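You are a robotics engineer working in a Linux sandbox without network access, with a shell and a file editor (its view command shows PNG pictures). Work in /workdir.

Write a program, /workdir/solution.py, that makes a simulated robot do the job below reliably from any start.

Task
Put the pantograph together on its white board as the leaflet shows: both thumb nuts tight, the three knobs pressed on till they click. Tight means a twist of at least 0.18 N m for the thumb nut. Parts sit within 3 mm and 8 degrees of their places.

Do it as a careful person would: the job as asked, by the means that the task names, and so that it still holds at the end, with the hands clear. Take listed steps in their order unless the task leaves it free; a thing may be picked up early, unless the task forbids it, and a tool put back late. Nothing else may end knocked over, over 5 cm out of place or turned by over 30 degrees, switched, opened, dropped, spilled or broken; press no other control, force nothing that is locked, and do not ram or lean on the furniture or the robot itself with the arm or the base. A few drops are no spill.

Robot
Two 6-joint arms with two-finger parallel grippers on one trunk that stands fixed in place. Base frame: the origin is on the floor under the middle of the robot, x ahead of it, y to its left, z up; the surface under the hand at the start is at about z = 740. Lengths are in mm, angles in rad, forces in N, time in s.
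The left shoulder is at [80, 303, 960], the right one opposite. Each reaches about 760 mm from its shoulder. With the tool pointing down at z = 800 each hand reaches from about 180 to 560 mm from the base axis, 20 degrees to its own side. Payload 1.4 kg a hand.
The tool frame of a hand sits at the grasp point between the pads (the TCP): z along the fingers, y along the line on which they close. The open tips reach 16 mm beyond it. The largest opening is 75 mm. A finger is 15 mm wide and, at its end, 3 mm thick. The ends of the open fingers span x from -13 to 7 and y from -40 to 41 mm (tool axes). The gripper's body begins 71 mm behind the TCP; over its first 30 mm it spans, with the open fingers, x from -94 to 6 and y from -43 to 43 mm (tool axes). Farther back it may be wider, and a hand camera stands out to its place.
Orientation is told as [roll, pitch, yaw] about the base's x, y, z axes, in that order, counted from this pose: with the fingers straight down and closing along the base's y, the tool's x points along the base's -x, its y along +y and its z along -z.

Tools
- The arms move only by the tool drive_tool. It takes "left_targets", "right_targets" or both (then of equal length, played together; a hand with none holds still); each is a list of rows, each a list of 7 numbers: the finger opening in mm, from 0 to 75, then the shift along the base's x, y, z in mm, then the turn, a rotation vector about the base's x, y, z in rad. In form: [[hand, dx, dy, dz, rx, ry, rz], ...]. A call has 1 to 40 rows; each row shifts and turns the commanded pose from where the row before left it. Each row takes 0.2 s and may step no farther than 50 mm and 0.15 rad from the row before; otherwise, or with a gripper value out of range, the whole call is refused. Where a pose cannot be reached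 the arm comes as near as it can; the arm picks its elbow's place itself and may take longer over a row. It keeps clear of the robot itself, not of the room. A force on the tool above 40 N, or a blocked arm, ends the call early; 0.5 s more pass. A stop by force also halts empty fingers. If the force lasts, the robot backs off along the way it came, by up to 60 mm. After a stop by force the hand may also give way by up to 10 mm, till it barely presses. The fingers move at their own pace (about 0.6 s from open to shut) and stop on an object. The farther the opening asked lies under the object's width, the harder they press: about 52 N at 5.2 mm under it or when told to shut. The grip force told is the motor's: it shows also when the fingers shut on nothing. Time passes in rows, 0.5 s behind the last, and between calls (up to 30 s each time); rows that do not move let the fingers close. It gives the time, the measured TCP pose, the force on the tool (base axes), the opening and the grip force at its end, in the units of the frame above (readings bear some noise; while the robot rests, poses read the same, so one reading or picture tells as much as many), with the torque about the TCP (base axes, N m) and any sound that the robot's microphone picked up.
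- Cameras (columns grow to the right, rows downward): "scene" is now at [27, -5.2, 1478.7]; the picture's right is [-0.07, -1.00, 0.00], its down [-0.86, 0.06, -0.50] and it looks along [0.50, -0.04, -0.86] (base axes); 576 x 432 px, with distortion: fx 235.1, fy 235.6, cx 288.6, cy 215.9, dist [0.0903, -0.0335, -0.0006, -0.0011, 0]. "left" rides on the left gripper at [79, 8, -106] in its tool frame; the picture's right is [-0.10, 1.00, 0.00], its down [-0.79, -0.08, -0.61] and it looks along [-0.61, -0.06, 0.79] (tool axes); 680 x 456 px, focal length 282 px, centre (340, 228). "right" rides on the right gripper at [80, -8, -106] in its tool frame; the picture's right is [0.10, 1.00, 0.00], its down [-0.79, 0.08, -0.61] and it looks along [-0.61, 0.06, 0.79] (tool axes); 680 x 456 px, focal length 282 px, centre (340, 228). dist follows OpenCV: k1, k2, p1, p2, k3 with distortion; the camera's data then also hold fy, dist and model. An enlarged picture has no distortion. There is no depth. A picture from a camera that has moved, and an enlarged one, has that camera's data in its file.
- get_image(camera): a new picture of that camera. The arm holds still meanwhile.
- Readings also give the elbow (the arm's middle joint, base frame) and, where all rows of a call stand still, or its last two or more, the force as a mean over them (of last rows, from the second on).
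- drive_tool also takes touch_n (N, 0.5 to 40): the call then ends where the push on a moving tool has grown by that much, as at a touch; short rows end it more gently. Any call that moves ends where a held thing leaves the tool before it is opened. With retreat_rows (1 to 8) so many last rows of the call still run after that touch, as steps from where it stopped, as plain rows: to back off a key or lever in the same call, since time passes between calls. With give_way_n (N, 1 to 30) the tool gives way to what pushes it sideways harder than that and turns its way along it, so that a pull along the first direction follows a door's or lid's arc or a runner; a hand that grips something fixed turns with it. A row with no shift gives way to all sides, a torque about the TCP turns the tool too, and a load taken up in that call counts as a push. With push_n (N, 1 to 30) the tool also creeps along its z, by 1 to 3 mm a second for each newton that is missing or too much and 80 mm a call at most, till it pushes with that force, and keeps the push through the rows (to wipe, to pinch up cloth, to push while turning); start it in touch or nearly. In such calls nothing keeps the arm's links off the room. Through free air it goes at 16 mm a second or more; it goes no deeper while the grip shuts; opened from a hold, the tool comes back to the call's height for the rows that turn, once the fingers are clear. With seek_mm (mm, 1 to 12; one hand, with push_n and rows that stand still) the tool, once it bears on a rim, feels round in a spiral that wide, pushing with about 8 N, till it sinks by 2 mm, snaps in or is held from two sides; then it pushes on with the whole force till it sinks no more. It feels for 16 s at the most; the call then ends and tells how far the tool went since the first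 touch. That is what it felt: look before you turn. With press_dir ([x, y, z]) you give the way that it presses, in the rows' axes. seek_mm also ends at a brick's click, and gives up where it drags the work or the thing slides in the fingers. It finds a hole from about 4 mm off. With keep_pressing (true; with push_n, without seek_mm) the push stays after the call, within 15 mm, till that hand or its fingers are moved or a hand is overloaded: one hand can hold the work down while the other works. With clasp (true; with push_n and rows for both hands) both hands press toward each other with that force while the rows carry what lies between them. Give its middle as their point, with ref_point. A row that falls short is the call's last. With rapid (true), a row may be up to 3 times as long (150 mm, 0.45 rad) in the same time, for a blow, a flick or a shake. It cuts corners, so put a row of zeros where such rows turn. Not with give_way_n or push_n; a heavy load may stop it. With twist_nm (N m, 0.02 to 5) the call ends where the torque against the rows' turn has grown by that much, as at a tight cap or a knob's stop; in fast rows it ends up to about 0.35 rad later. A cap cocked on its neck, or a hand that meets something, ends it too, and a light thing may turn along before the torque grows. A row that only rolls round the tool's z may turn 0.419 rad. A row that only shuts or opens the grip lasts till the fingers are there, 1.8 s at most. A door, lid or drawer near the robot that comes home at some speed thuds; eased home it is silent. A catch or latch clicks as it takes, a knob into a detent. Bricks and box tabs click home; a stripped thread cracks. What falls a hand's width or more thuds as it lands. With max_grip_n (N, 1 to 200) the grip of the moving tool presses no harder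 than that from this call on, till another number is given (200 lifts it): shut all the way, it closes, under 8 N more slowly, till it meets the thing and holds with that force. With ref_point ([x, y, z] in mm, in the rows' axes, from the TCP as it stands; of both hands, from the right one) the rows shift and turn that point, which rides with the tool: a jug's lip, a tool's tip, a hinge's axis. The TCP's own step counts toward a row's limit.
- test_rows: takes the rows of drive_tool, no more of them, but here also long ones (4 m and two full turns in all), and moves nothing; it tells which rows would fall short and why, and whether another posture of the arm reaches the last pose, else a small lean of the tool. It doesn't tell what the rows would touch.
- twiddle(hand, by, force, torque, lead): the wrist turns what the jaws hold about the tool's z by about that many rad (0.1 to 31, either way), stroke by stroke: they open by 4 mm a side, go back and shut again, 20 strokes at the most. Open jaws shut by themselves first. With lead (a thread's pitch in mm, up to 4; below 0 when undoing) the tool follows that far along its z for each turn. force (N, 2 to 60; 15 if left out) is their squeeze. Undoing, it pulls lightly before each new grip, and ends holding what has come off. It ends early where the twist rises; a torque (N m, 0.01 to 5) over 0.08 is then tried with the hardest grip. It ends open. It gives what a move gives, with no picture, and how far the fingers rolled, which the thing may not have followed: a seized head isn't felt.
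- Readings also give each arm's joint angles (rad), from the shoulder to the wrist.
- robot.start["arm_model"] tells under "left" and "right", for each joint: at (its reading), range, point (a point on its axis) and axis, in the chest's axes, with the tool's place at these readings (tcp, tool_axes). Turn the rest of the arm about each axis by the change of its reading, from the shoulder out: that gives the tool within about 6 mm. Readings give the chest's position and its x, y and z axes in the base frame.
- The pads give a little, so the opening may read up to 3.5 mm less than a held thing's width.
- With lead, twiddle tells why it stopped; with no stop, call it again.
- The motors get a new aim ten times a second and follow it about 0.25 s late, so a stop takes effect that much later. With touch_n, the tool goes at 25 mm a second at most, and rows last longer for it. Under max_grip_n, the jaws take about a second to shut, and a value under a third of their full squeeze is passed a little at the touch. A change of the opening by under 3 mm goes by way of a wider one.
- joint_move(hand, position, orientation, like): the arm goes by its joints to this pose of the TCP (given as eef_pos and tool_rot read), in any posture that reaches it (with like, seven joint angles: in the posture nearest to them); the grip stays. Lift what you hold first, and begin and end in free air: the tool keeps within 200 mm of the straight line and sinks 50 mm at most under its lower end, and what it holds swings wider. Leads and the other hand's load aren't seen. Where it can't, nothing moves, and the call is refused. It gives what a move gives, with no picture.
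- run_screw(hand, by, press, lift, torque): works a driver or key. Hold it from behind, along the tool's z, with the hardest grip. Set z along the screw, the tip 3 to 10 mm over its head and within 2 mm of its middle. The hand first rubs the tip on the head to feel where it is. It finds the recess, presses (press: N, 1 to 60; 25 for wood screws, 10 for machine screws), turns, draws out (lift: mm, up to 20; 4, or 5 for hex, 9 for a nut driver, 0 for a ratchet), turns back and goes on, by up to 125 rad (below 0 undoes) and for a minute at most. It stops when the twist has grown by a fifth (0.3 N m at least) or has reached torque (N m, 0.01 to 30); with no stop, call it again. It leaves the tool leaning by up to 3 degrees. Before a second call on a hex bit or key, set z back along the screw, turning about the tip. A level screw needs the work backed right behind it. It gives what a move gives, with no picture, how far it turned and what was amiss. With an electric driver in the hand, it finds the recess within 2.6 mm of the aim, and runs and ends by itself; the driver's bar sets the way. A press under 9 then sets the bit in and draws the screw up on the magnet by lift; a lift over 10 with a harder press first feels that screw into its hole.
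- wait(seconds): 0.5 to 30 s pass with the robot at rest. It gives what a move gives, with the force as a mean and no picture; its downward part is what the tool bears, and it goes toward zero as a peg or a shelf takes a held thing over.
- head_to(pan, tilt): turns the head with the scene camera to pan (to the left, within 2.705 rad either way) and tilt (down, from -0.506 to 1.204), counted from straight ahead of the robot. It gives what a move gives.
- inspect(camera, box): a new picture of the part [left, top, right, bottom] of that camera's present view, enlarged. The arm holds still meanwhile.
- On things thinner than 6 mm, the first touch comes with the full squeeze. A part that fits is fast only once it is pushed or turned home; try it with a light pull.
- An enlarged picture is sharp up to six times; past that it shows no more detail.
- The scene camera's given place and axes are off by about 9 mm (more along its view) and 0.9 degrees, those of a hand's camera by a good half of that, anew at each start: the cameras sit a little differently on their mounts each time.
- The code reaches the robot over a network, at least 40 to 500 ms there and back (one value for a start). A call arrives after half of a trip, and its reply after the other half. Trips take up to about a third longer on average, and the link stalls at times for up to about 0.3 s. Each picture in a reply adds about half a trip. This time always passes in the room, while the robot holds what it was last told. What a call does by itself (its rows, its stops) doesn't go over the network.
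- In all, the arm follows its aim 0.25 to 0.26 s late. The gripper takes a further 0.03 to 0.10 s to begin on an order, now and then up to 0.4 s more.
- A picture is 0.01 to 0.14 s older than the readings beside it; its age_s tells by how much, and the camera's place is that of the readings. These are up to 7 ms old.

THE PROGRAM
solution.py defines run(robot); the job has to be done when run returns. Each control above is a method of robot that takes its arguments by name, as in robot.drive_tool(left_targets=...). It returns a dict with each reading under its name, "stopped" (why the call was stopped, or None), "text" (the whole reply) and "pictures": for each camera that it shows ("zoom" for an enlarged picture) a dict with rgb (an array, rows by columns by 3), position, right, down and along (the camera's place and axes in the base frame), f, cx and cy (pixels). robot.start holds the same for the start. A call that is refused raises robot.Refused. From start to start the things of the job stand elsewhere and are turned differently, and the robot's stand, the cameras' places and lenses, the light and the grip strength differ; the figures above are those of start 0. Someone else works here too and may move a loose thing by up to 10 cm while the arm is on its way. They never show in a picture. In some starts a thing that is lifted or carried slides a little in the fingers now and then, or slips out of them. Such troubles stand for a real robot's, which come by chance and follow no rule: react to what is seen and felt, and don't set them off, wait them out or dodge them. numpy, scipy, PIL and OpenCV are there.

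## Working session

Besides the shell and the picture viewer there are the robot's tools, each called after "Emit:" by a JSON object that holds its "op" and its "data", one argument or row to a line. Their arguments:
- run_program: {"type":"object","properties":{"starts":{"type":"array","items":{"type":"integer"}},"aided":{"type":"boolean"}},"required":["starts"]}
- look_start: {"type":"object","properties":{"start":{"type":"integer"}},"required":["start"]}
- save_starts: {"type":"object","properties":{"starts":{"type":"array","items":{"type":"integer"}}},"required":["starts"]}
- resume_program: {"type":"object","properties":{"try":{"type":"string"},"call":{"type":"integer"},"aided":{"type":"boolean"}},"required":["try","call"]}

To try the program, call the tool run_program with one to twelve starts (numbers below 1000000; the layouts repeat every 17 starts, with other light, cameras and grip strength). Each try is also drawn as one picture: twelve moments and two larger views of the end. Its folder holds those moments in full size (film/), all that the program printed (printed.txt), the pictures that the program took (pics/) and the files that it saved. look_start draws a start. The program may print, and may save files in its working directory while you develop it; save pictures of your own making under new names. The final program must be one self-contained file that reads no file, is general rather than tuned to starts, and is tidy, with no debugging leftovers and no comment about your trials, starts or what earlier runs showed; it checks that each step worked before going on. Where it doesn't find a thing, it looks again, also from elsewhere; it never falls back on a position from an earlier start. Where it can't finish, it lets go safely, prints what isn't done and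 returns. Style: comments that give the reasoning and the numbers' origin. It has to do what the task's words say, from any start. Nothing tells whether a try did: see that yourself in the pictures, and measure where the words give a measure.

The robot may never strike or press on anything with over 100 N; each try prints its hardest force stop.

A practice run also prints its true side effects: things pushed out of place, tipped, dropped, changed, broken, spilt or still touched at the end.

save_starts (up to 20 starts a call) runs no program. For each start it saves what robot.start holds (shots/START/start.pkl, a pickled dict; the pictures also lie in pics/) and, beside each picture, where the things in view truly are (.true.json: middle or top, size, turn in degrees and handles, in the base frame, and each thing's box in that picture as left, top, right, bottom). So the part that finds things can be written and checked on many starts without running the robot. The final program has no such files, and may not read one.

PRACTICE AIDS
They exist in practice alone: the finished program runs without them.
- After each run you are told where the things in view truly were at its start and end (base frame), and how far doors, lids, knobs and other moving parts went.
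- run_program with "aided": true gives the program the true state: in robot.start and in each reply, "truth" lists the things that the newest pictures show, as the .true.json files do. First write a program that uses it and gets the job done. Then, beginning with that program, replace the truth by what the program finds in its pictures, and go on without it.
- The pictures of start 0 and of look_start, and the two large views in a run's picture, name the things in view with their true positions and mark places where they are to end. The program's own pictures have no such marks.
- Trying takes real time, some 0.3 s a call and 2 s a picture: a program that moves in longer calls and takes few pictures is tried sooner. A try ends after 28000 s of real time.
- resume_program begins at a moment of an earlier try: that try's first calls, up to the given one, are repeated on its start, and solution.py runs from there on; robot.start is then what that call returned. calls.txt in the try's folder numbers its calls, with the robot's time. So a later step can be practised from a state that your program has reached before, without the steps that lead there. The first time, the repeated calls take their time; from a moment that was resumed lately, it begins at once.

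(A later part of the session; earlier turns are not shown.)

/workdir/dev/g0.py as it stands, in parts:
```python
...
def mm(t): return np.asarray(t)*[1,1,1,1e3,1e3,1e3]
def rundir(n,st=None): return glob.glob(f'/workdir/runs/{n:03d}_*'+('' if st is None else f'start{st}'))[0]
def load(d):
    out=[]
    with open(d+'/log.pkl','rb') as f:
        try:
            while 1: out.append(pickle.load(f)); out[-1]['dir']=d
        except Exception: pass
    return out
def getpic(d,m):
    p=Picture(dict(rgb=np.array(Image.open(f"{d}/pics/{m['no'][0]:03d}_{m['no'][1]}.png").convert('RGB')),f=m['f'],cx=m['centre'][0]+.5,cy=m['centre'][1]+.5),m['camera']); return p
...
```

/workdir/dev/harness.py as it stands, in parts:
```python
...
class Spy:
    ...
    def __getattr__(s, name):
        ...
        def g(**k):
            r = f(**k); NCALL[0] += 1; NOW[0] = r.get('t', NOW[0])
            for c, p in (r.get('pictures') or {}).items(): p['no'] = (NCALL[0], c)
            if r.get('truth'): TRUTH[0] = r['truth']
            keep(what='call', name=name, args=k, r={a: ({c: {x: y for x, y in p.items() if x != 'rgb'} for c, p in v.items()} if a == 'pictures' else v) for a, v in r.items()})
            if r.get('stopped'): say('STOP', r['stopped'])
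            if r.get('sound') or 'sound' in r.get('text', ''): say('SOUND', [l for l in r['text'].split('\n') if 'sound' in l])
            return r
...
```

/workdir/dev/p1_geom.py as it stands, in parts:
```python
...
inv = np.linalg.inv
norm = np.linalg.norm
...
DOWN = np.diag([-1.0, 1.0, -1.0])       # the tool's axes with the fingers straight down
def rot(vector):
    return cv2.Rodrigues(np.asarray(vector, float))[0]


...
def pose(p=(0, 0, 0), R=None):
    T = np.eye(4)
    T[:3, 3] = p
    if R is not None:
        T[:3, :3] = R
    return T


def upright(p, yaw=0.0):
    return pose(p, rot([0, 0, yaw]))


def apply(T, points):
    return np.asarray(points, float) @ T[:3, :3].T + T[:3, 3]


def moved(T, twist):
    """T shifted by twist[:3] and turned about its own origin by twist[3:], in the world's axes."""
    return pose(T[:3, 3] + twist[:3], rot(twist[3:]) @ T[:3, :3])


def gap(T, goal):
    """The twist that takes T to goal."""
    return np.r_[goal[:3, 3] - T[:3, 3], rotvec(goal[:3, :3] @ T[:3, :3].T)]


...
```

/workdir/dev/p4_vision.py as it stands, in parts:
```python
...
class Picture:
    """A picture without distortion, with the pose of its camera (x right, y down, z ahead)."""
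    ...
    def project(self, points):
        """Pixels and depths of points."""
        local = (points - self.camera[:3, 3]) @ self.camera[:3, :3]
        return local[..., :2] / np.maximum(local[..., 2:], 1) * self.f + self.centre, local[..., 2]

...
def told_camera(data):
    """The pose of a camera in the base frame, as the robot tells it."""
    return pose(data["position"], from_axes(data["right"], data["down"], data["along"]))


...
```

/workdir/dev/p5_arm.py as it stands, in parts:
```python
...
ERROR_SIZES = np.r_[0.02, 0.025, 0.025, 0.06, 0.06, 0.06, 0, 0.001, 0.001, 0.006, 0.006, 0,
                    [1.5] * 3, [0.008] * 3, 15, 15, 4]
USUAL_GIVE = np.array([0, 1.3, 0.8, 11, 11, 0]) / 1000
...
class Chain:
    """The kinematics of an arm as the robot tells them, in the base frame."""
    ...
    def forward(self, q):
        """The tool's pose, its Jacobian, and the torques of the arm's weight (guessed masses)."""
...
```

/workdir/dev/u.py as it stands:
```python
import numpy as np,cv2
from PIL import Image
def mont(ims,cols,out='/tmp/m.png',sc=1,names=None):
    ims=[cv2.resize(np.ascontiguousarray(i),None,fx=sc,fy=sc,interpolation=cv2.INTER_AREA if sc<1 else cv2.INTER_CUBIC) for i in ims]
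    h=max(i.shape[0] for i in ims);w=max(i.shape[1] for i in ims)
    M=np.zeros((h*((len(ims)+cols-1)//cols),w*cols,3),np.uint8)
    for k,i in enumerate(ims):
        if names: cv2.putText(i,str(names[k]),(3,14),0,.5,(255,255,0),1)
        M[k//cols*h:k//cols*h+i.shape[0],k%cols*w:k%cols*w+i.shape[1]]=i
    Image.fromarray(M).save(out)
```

```bash
cd /workdir/dev; cat > cal.py <<'E'
from g0 import *
from scipy.optimize import least_squares
np.set_printoptions(formatter={'float':lambda x:f'{x:4.1f}'})
def study(L,s,variants,verbose=()):
    c=Chain(L[0]['start'],s); E=[e for e in L if e['what']=='learn' and e['side']==s]; M=E[-1]['mount']; B=E[0]['base']
    Q=[e['q'] for e in E]; T=[e['seen']@e['mount']@inv(M) for e in E]; qm=np.mean(Q,0)
    SD=dict(off=ERROR_SIZES[:6],give=np.array([0,.002,.002,.01,.01,0]),tip=np.r_[[1.5]*3,[.008]*3],base=np.array([15,15,4.]),gain=np.ones(6)*.02,play=np.array([0,0,0,.006,.006,.006]),tilt=np.array([.02,.02,0]),tip2=np.r_[[8]*3,[.04]*3],quad=np.ones(6)*.01)
    for v in variants:
        ks=['off','give','tip','base']+v.split(); n=np.cumsum([0]+[len(SD[k]) for k in ks])
        def un(x):
            p={k:SD[k]*0 for k in SD}; p.update({k:x[n[i]:n[i+1]]*SD[k] for i,k in enumerate(ks)}); return p
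        loads=[c.forward(q+E[-1]['errors'][:6]*ERROR_SIZES[:6])[2] for q in Q]
        def f(x):
            p=un(x); r=[]
            for q,t,l in zip(Q,T,loads):
                tp=p['tip']+p['tip2']
                F=pose(p['base'])@B@pose(c.points[0],rot(p['tilt']))@pose(-c.points[0])@c.forward(q+p['off']+(p['give']+USUAL_GIVE)*l+p['gain']*(q-qm)+p['quad']*(q-qm)**2+p['play']*np.tanh(l/.1))[0]@pose(tp[:3],rot(tp[3:]))
                r.append(gap(F,t)/np.r_[[.5]*3,[.002]*3])
            return np.r_[np.ravel(r),x]
        so=least_squares(f,np.zeros(n[-1]),max_nfev=8); r=so.fun[:-n[-1]].reshape(-1,6)*np.r_[[.5]*3,[2]*3]
        print(s,len(Q),v.ljust(15),round(so.cost),r.std(0),un(so.x)['base'])
        if v in verbose: print('    ',{k:(mm(x) if 'tip' in k else x*1e3) for k,x in un(so.x).items() if k in ks and k!='base'})
if __name__=='__main__':
    L=load(rundir(8))
    for s in('left','right'): study(L,s,['','gain','play','tilt','tip2','gain play','gain play quad'],['gain play'])
E
python3 cal.py | sed 's/array//g'
```

```text
left 24                 311 [ 1.6  1.2  1.2  2.4  2.5  1.8] [ 6.8  0.1 -4.1]
left 24 gain            264 [ 1.3  1.0  1.2  2.1  2.3  2.3] [ 5.0  1.6  3.7]
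left 24 play            310 [ 1.6  1.2  1.2  2.3  2.4  1.8] [ 6.6  0.0 -3.5]
left 24 tilt            286 [ 1.5  1.1  1.2  2.2  2.7  1.4] [ 6.7  0.4 -2.6]
left 24 tip2            309 [ 1.5  1.2  1.2  2.4  2.5  1.8] [ 6.8  0.1 -4.3]
left 24 gain play       263 [ 1.3  1.0  1.2  2.1  2.2  2.3] [ 5.0  1.5  3.8]
     {'off': ([10.6, 69.6, -43.1, 63.8, -5.2, 29.2]), 'give': ([-0.0, -3.2, -1.8, 17.9, -0.4, -0.0]), 'tip': ([ 1.3, -0.1, -1.9,  7.5, -7.0, -0.4]), 'gain': ([-10.2, 17.7,  8.4, 19.2, -14.0,  1.1]), 'play': ([ 0.0, -0.0, -0.0,  2.1, -3.6, -0.1])}
left 24 gain play quad  224 [ 1.1  1.0  1.1  2.2  2.5  2.2] [ 4.5  1.8  4.7]
right 21                 379 [ 1.5  1.2  1.4  3.8  3.6  4.1] [-33.7 -12.2  0.5]
right 21 gain            349 [ 1.3  1.1  1.4  3.5  3.3  5.0] [-35.1 -14.5  8.1]
right 21 play            376 [ 1.5  1.2  1.4  3.8  3.6  4.1] [-33.7 -12.2  0.9]
right 21 tilt            307 [ 1.5  1.0  1.3  3.5  3.7  1.8] [-33.0 -13.2  1.6]
right 21 tip2            375 [ 1.5  1.2  1.4  3.8  3.6  4.1] [-33.7 -12.1  0.1]
right 21 gain play       348 [ 1.3  1.0  1.4  3.5  3.3  5.0] [-35.1 -14.5  7.9]
     {'off': ([-30.4, 28.8, -57.6, -50.6, -36.8, 71.2]), 'give': ([-0.0,  1.2, -3.3,  8.2, -0.9,  0.0]), 'tip': ([ 1.4,  0.5, -3.1, -0.4,  0.3,  0.7]), 'gain': ([-10.5, -13.6,  4.1,  9.1, -0.7,  0.7]), 'play': ([-0.0, -0.0,  0.0,  6.4, -2.0, -0.1])}
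right 21 gain play quad  332 [ 1.2  1.0  1.4  3.4  3.3  4.9] [-35.0 -14.7  7.8]
```

```bash
cd /workdir/dev; cat > a.py <<'E'
from g0 import *
np.set_printoptions(formatter={'float':lambda x:f'{x:4.1f}'})
L=load(rundir(8)); last={}
for e in L:
    if e['what']=='call' and e['r'].get('truth'):
        for t in e['r']['truth']:
            if t['name']=='pantograph board' and last.get('b')!=t['centre']: print(e['n'],t['centre'],t['yaw']); last['b']=t['centre']
    if e['what']=='fit': f=e
    if e['what']=='learn' and e['side']=='left' and e['n']>43: print(e['n'],round(f['support'],2),f['count'],mm(e['miss']),e['local']*1e3,e['q'])
print([ (e['n'],e['r']['chest position'],e['r']['chest axes'][0]) for e in L if e['what']=='call' and 'chest axes' in e['r']][::25])
E
python3 a.py
```

```text
21 [497.0, 40.0, 767.0] -90.0
45 0.93 287 [-0.1 -0.6  0.7  0.5 -2.5 -1.9] [ 0.7 -0.6 -0.2 -0.3  2.0  0.7] [ 0.7  0.9  1.2  1.0  1.6 -0.0]
50 0.94 404 [-1.5  1.1 -0.1 -1.6  0.2 -0.2] [-0.5 -0.7  0.9  1.6 -1.0 -1.0] [ 0.4  1.2  0.7  1.3  1.6 -0.0]
55 0.91 428 [-0.5  0.1  0.9 -1.0 -3.9 -0.3] [-0.0 -1.8  0.1  2.0 -0.4 -0.9] [ 0.4  1.2  0.6  1.3  1.6 -0.0]
57 0.92 405 [ 0.7 -0.3  0.2 -0.6 -4.5  1.6] [ 0.1 -1.6 -0.7 -0.7  0.7  0.7] [ 0.4  1.2  0.6  1.3  1.6 -0.0]
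62 0.97 254 [-2.6  1.9 -0.4 -0.5 -0.4 -1.8] [-0.2 -1.1  2.0  6.5  0.2 -1.4] [ 0.7  1.3  0.5  1.0  1.6 -0.0]
67 0.94 245 [-1.8  1.9 -1.5 -2.3 -3.1  0.9] [-1.2  0.6  3.1  8.8  1.1 -0.9] [ 0.7  1.3  0.4  1.0  1.6 -0.0]
69 0.96 250 [-3.6  2.5 -3.4 -3.0 -1.3 -1.2] [-1.4  4.2  5.4 14.1  0.2 -1.1] [ 0.7  1.3  0.4  1.0  1.6 -0.0]
74 0.99 262 [-1.5  0.9 -0.2  1.1 -1.7 -2.0] [-0.2 -0.5  0.7  2.3 -0.8 -2.9] [ 0.5  1.2  0.5  0.9  1.6 -0.0]
79 0.99 251 [-1.0 -0.9 -1.0 -1.3  0.0  0.0] [ 1.6  0.9  0.7  0.7 -1.3 -0.6] [ 0.5  1.3  0.5  0.8  1.6 -0.0]
81 0.99 249 [-2.0  0.7 -1.4  0.6  4.2 -0.6] [ 1.3  1.6  2.0  4.7 -3.7 -1.2] [ 0.5  1.3  0.5  0.8  1.6 -0.0]
84 0.93 405 [-2.5 -0.5 -2.3 -2.9 -6.2  3.2] [ 1.0  0.6  7.0 -6.1 -2.5  3.7] [ 0.3  0.6  1.7  0.8  1.6 -0.0]
87 0.95 406 [-1.3  0.1 -0.1  0.2 -7.2 -0.3] [ 1.0  0.1  6.1 -4.2 -1.5  2.9] [ 0.3  0.6  1.7  0.8  1.6 -0.0]
89 0.91 402 [-0.2 -0.4  0.1 -0.6 -7.7 -0.7] [ 1.4 -0.3  3.6 -4.1 -0.6  2.2] [ 0.3  0.6  1.7  0.8  1.6 -0.0]
94 0.96 164 [ 2.7 -0.1 -0.4  1.5 -0.3  1.8] [-3.6  1.1 -0.4 -3.7 -1.6 -3.7] [ 0.9  1.3  0.5  1.1  1.6 -0.0]
99 0.98 164 [ 0.8  0.2 -0.5  4.7  1.6  3.0] [-4.4  1.7  0.0 -3.1 -0.9 -3.1] [ 0.9  1.3  0.5  1.1  1.6 -0.0]
101 0.98 162 [-0.8  0.9 -2.8  8.7  5.7  0.2] [-4.1  5.4  2.2 -1.1 -1.1 -3.7] [ 0.9  1.3  0.5  1.0  1.6 -0.0]
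[(1, [0.1, -0.1, 959.9], [1.0, 0.0, 0.0]), (53, [0.1, -0.1, 959.9], [1.0, 0.0, 0.0]), (88, [0.1, -0.1, 959.9], [1.0, 0.0, 0.0]), (124, [0.1, -0.1, 959.9], [1.0, 0.0, 0.0]), (159, [0.1, -0.1, 959.9], [1.0, 0.0, 0.0])]
```

```bash
cd /workdir/dev; cat > a.py <<'E'
from g0 import *
np.set_printoptions(formatter={'float':lambda x:f'{x:5.1f}'})
L=load(rundir(8)); st=L[0]['start']; C={s:Chain(st,s) for s in('left','right')}
rd=lambda r,s:pose(r[s+'_eef_pos'],Rotation.from_euler('xyz',r[s+'_tool_rot']).as_matrix()@DOWN)
cmd={s:rd(st,s) for s in C}; M={s:inv(cmd[s])@told_camera(st['pictures'][s]) for s in C}
for e in L:
    if e['what']=='call':
        for s in C:
            for row in e['args'].get(s+'_targets',[]): cmd[s]=moved(cmd[s],np.array(row[1:]))
        if 'left_eef_pos' in e['r']: r=e['r']
        else: p=e['r']['pictures']
    if e['what']=='learn' and (33<e['n']<90 or 126<e['n']<161):
        s=e['side']; T=C[s].forward(e['q'])[0]
        print(e['n'],'cam-fk',gap(T,told_camera(p[s])@inv(M[s]))[:3],'true-fk',mm(gap(T,pose([497,40,754])@e['seen'])),'cmd-fk',gap(T,cmd[s])[:3],e['q'][1:4]*100)
E
python3 a.py
```

```text
38 cam-fk [ -0.3  -0.3   0.2] true-fk [  0.5  12.5  -0.9  29.5  56.5  35.5] cmd-fk [  0.3   0.4   1.8] [ 91.5 119.7  96.9]
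43 cam-fk [ -0.5  -0.1   0.2] true-fk [  0.2  12.4  -1.2  29.4  57.2  36.0] cmd-fk [ -0.0   0.9   1.4] [ 91.6 118.9  97.2]
45 cam-fk [ -0.2  -0.3   0.3] true-fk [  0.1  11.8  -0.5  30.3  55.5  34.0] cmd-fk [ -0.8   2.4  -5.8] [ 91.8 119.9  95.8]
50 cam-fk [ -0.5  -0.4   0.5] true-fk [ -4.1   9.8  -1.5  13.0  64.3  33.9] cmd-fk [  1.1  -0.0   6.4] [116.1  67.4 125.7]
55 cam-fk [ -0.1  -0.1   0.6] true-fk [ -4.6  10.0  -1.3  11.8  63.2  32.9] cmd-fk [ -2.9   1.1  -4.1] [115.4  61.4 128.5]
57 cam-fk [ -0.0  -0.3   0.4] true-fk [ -3.5   9.6  -0.6  12.3  59.7  34.8] cmd-fk [ -1.5  -0.1  -3.8] [117.5  64.8 126.2]
62 cam-fk [ -0.4  -1.3   0.6] true-fk [ -5.4  16.6  -7.6  25.4  65.4  27.0] cmd-fk [ -0.5  -0.5   1.0] [129.2  46.1 102.5]
67 cam-fk [ -0.3  -0.4   0.5] true-fk [ -6.8  18.2  -8.6  28.6  67.8  29.1] cmd-fk [  3.2  -1.8  11.4] [133.2  43.1 103.5]
69 cam-fk [ -1.4   0.2  -3.2] true-fk [ -9.9  20.4 -12.7  30.8  74.1  27.8] cmd-fk [ -0.2   0.5   1.5] [134.0  37.9 103.8]
74 cam-fk [  0.1  -0.7   0.5] true-fk [ -7.2  12.8 -11.2   8.9  72.6  22.4] cmd-fk [ -2.1   1.7  -4.6] [125.0  49.6  85.2]
79 cam-fk [ -1.0  -0.8   0.1] true-fk [ -8.0  11.9 -11.7   8.7  75.5  22.3] cmd-fk [  1.7  -0.5   9.7] [127.2  51.5  83.8]
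81 cam-fk [ -1.2   0.1  -0.9] true-fk [-10.0  12.6 -13.4   9.4  80.7  21.1] cmd-fk [  2.1   0.7  11.0] [128.5  48.3  84.3]
84 cam-fk [  0.1  -0.2  -0.1] true-fk [ -0.6   6.6  -0.4   5.0  58.8  36.7] cmd-fk [ -0.1   0.8   3.5] [ 59.3 168.8  79.6]
87 cam-fk [ -0.5  -0.0   0.2] true-fk [ -1.4   6.7  -0.2   5.8  60.0  35.9] cmd-fk [ -0.1   0.7   3.4] [ 59.5 167.4  80.6]
89 cam-fk [  0.1  -0.2   0.0] true-fk [ -1.1   6.3   0.1   5.6  59.9  34.9] cmd-fk [ -2.4   1.2  -2.8] [ 60.6 167.6  79.1]
127 cam-fk [  0.3   0.4   0.5] true-fk [-11.4  -1.1  -3.4  60.7  -3.4 -86.8] cmd-fk [ -1.2  -1.7  -5.9] [122.7  57.9 124.6]
132 cam-fk [ -0.4   1.0   0.2] true-fk [-17.2  -5.2  -1.2  76.8  20.2 -48.1] cmd-fk [  3.1   1.8   8.2] [130.6  45.7  80.5]
137 cam-fk [  1.4   2.5   4.7] true-fk [-17.2  -5.6   3.4  86.5  12.5 -45.4] cmd-fk [  1.0   1.8   2.8] [129.9  44.2  80.1]
139 cam-fk [ -0.5   1.3   0.5] true-fk [-17.7  -6.8  -0.8  78.7  20.4 -46.8] cmd-fk [ -2.5  -0.6  -1.6] [134.0  41.4  79.1]
141 cam-fk [  0.3   0.4   0.1] true-fk [-14.9  -4.5  -2.3  65.6 -13.9 -80.9] cmd-fk [  1.3   1.1   3.0] [131.2  44.5 120.3]
146 cam-fk [ -0.1   0.1  -0.3] true-fk [-15.1  -3.2  -2.3  64.6 -13.2 -80.4] cmd-fk [  1.6  -0.5   1.8] [132.3  44.3 120.6]
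148 cam-fk [  3.1   2.2   2.2] true-fk [-12.5  -0.8   0.5  72.2 -29.8 -80.5] cmd-fk [  5.2  -0.5   2.1] [137.2  40.3 124.1]
153 cam-fk [ -0.4   1.9   2.0] true-fk [-16.8  -3.9  -1.5  71.6  33.0 -48.6] cmd-fk [ -0.7   0.5   3.4] [130.0  44.2  82.7]
158 cam-fk [  0.5   0.9   1.0] true-fk [-15.0  -4.0  -2.0  70.3  32.7 -50.5] cmd-fk [  0.7  -0.7  -0.1] [128.3  46.4  81.9]
160 cam-fk [  0.8   2.3   4.1] true-fk [-13.1  -1.8   1.8  76.8  32.0 -48.2] cmd-fk [ -0.7   0.1  -7.0] [121.5  58.3  74.0]
```

```bash
cd /workdir/dev; cat > a.py <<'E'
from cal import *
L=load(rundir(8)); st=L[0]['start']; C={s:Chain(st,s) for s in('left','right')}; M={s:[] for s in C}
for e in L:
    if e['what']=='call' and e['r'].get('pictures'): p=e['r']['pictures']
    if e['what']=='learn': s=e['side']; e['told']=told_camera(p[s]); M[s].append(inv(C[s].forward(e['q'])[0])@e['told'])
M={s:moved(m[0],np.median([gap(m[0],x) for x in m],0)) for s,m in M.items()}
K=[L[0]]
for e in L:
    if e['what']=='learn':
        s=e['side']; d=gap(C[s].forward(e['q'])[0],e['told']@inv(M[s])); e['base']=pose([-497,-40,-754])
        if norm(d[:3])<1.3: K.append(e)
for s in C: study(K,s,['','gain','tilt','tip2'],['','gain'])
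E
python3 a.py | sed 's/array//g'
```

```text
left 20                 128 [ 1.1  0.9  0.7  1.5  1.8  1.8] [ 9.8  3.5 -2.6]
     {'off': ([-5.3, 18.9, -28.7, 83.5, -3.6, 29.1]), 'give': ([ 0.0, -0.6, -3.6,  5.6, 11.4,  0.0]), 'tip': ([ 1.5, -0.3, -0.9,  8.4, -7.6, -0.2])}
left 20 gain            107 [ 0.9  0.8  0.7  1.3  1.4  2.1] [ 8.6  4.6  3.3]
     {'off': ([-4.6, 49.0, -34.6, 66.2, -3.8, 29.7]), 'give': ([-0.0, -2.1, -1.9, 13.2,  1.5, -0.0]), 'tip': ([ 0.9, -0.2, -1.3,  8.2, -7.7, -0.3]), 'gain': ([-7.9,  6.4,  4.5, 15.1, -7.8,  0.6])}
left 20 tilt            118 [ 1.1  0.8  0.6  1.3  2.0  1.4] [ 9.7  3.7 -1.8]
left 20 tip2            126 [ 1.1  0.9  0.7  1.5  1.8  1.8] [ 9.8  3.5 -2.7]
right 13                 145 [ 1.3  1.1  0.8  2.6  1.5  4.2] [-21.5 -9.9  4.5]
     {'off': ([-16.7, 51.4, -57.3, -34.6, -34.3, 71.0]), 'give': ([ 0.0, -1.0, -3.3,  4.4,  3.6, -0.0]), 'tip': ([ 2.7,  1.3, -3.2, -2.7,  0.2, -0.4])}
right 13 gain            128 [ 1.1  0.8  0.8  2.1  1.0  4.9] [-22.0 -11.0  7.8]
     {'off': ([-14.8, 59.8, -49.7, -46.5, -32.2, 72.8]), 'give': ([ 0.0, -1.5, -2.7,  4.2,  0.4,  0.0]), 'tip': ([ 1.6,  1.3, -3.3, -4.5, -1.0, -0.3]), 'gain': ([-10.4, -2.8, -5.2,  3.1, -9.6, -0.1])}
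right 13 tilt            105 [ 1.3  0.8  0.5  2.2  1.9  1.8] [-21.2 -10.5  4.8]
right 13 tip2            140 [ 1.2  1.1  0.8  2.5  1.6  4.2] [-21.4 -9.7  3.9]
```

```bash
cd /workdir/dev; rm -f /tmp/m*.png; cat > a.py <<'E'
from g0 import *
L=load(rundir(8)); t=[e for e in L if e['what']=='tiles'][0]; P=[getpic(t['dir'],m) for m in t['pics']]
p=P[-1]; print(p.f,p.centre,p.camera)
D=pickle.load(open('../runs/006_start3/log.pkl','rb'))
mont([p.rgb,P[5].rgb,(255*(D['side0']['full']['rgb']/255)**.6).astype(np.uint8)],3,'/tmp/m1.png',1)
E
python3 a.py; sed -n 1,24p ../runs/008_start1/calls.txt | tr '\n' ';'
```

```text
1 3.2 s drive_tool;2 7.0 s drive_tool;3 8.4 s head_to;4 8.9 s get_image;5 9.7 s inspect;6 10.4 s inspect;7 11.1 s inspect;8 11.7 s inspect;9 12.4 s inspect;10 13.1 s inspect;11 13.7 s inspect;12 14.4 s inspect;13 15.1 s inspect;14 15.7 s inspect;15 16.3 s inspect;16 16.9 s inspect;17 17.6 s inspect;18 18.3 s inspect;19 19.0 s inspect;20 19.7 s inspect;21 27.5 s drive_tool;22 27.9 s get_image;23 34.9 s drive_tool;24 35.3 s get_image;Traceback (most recent call last):
  File "/workdir/dev/a.py", line 2, in <module>
    L=load(rundir(8)); t=[e for e in L if e['what']=='tiles'][0]; P=[getpic(t['dir'],m) for m in t['pics']]
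                                                                     ~~~~~~^^^^^^^^^^^^
  File "/workdir/dev/g0.py", line 17, in getpic
    p=Picture(dict(rgb=np.array(Image.open(f"{d}/pics/{m['no'][0]:03d}_{m['no'][1]}.png").convert('RGB')),f=m['f'],cx=m['centre'][0]+.5,cy=m['centre'][1]+.5),m['camera']); return p
                                ~~~~~~~~~~^^^^^^^^^^^^^^^^^^^^^^^^^^^^^^^^^^^^^^^^^^^^^^^
    fp = builtins.open(filename, "rb")
FileNotFoundError: [Errno 2] No such file or directory: '/workdir/runs/008_start1/pics/014_zoom.png'
```

View /tmp/m1.png

```text
The path /tmp/m1.png does not exist. Please provide a valid path.
```

```bash
cd /workdir/dev; python3 - <<'E'
s=open('harness.py').read()
s=s.replace("p['no'] = (NCALL[0], c)","p['no'] = (NCALL[0], c); cv2.imwrite(f'p{NCALL[0]:04d}.png', np.ascontiguousarray(p['rgb'][..., ::-1]))")
open('harness.py','w').write(s)
s=open('g0.py').read()
s=s.replace('''Image.open(f"{d}/pics/{m['no'][0]:03d}_{m['no'][1]}.png")''','''Image.open((glob.glob(f"{d}/p{m['no'][0]:04d}.png")+[f"{d}/pics/{m['no'][0]:03d}_{m['no'][1]}.png"])[0])''')
open('g0.py','w').write(s)
E
sed -i "s/P=\[getpic(t\['dir'\],m) for m in t\['pics'\]\]/P={i:getpic(t['dir'],t['pics'][i]) for i in (-1,5)}/" a.py; python3 a.py
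```

```text
785.0 [313.8 516.8] [[   0.    -0.9    0.5 -472.4]
 [  -1.    -0.    -0.   -29.5]
 [   0.    -0.5   -0.9  725.6]
 [   0.     0.     0.     1. ]]
```

View /tmp/m1.png

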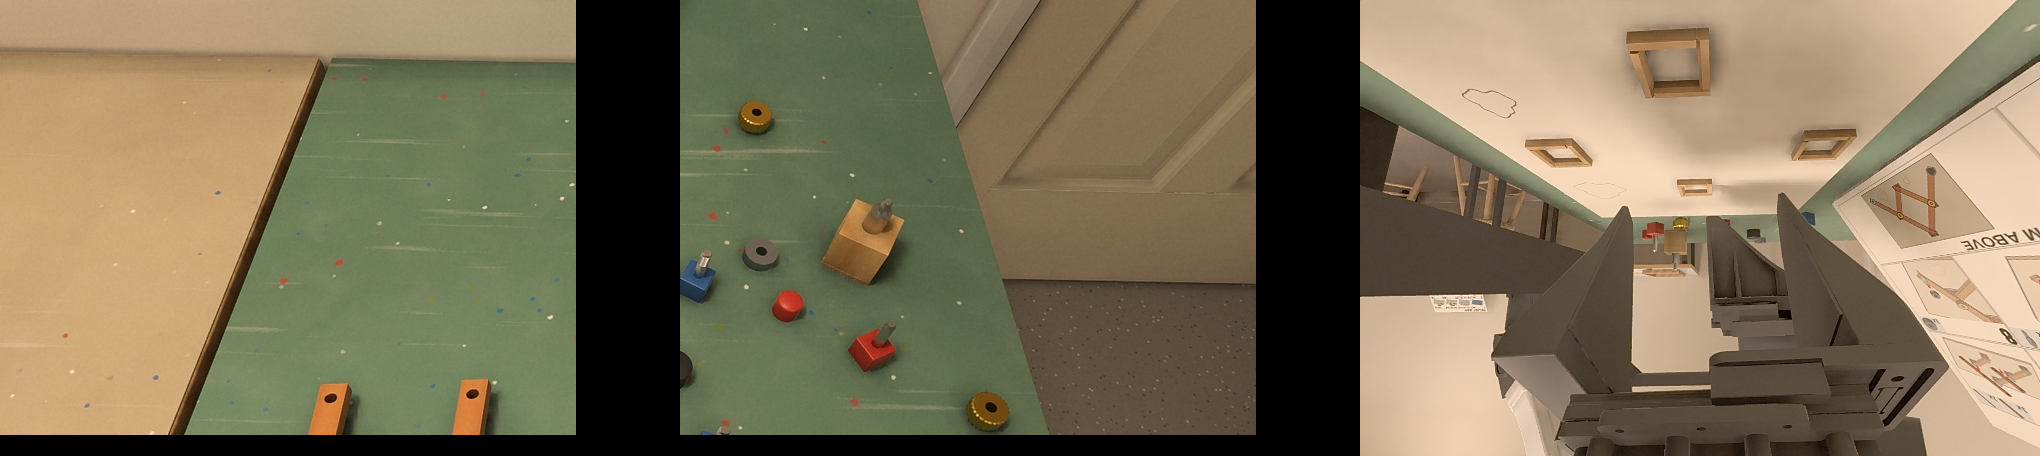

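```bash
cd /workdir/dev; cat > a.py <<'E'
from g0 import *
import json
from scipy.optimize import least_squares
d=json.load(open('../runs/002_start0/pics/001_zoom.json')); d['rgb']=np.zeros((432,576,3)); p=Picture(d,told_camera(d))
U=np.array([(42.5,49),(522,51),(82.5,380),(487.5,380)])
def C(x): 
    w,l,a=x[3:]; return apply(upright([x[0],x[1],744],x[2]),[(l*np.sin(a),w/2,l*np.cos(a)),(l*np.sin(a),-w/2,l*np.cos(a)),(0,w/2,0),(0,-w/2,0)])
s=least_squares(lambda x:(p.project(C(x))[0]-U).ravel(),[650,-50,0,400,300,.4]); print(s.x*[1,1,57.3,1,1,57.3],s.fun,C(s.x).mean(0))
E
python3 a.py
```

```text
[672.1 -34.1  -4.2 425.8 302.8  30.4] [ 0.1  0.6  0.1 -0.6 -0.1 -0.4 -0.2  0.4] [748.4 -39.8 874.7]
```

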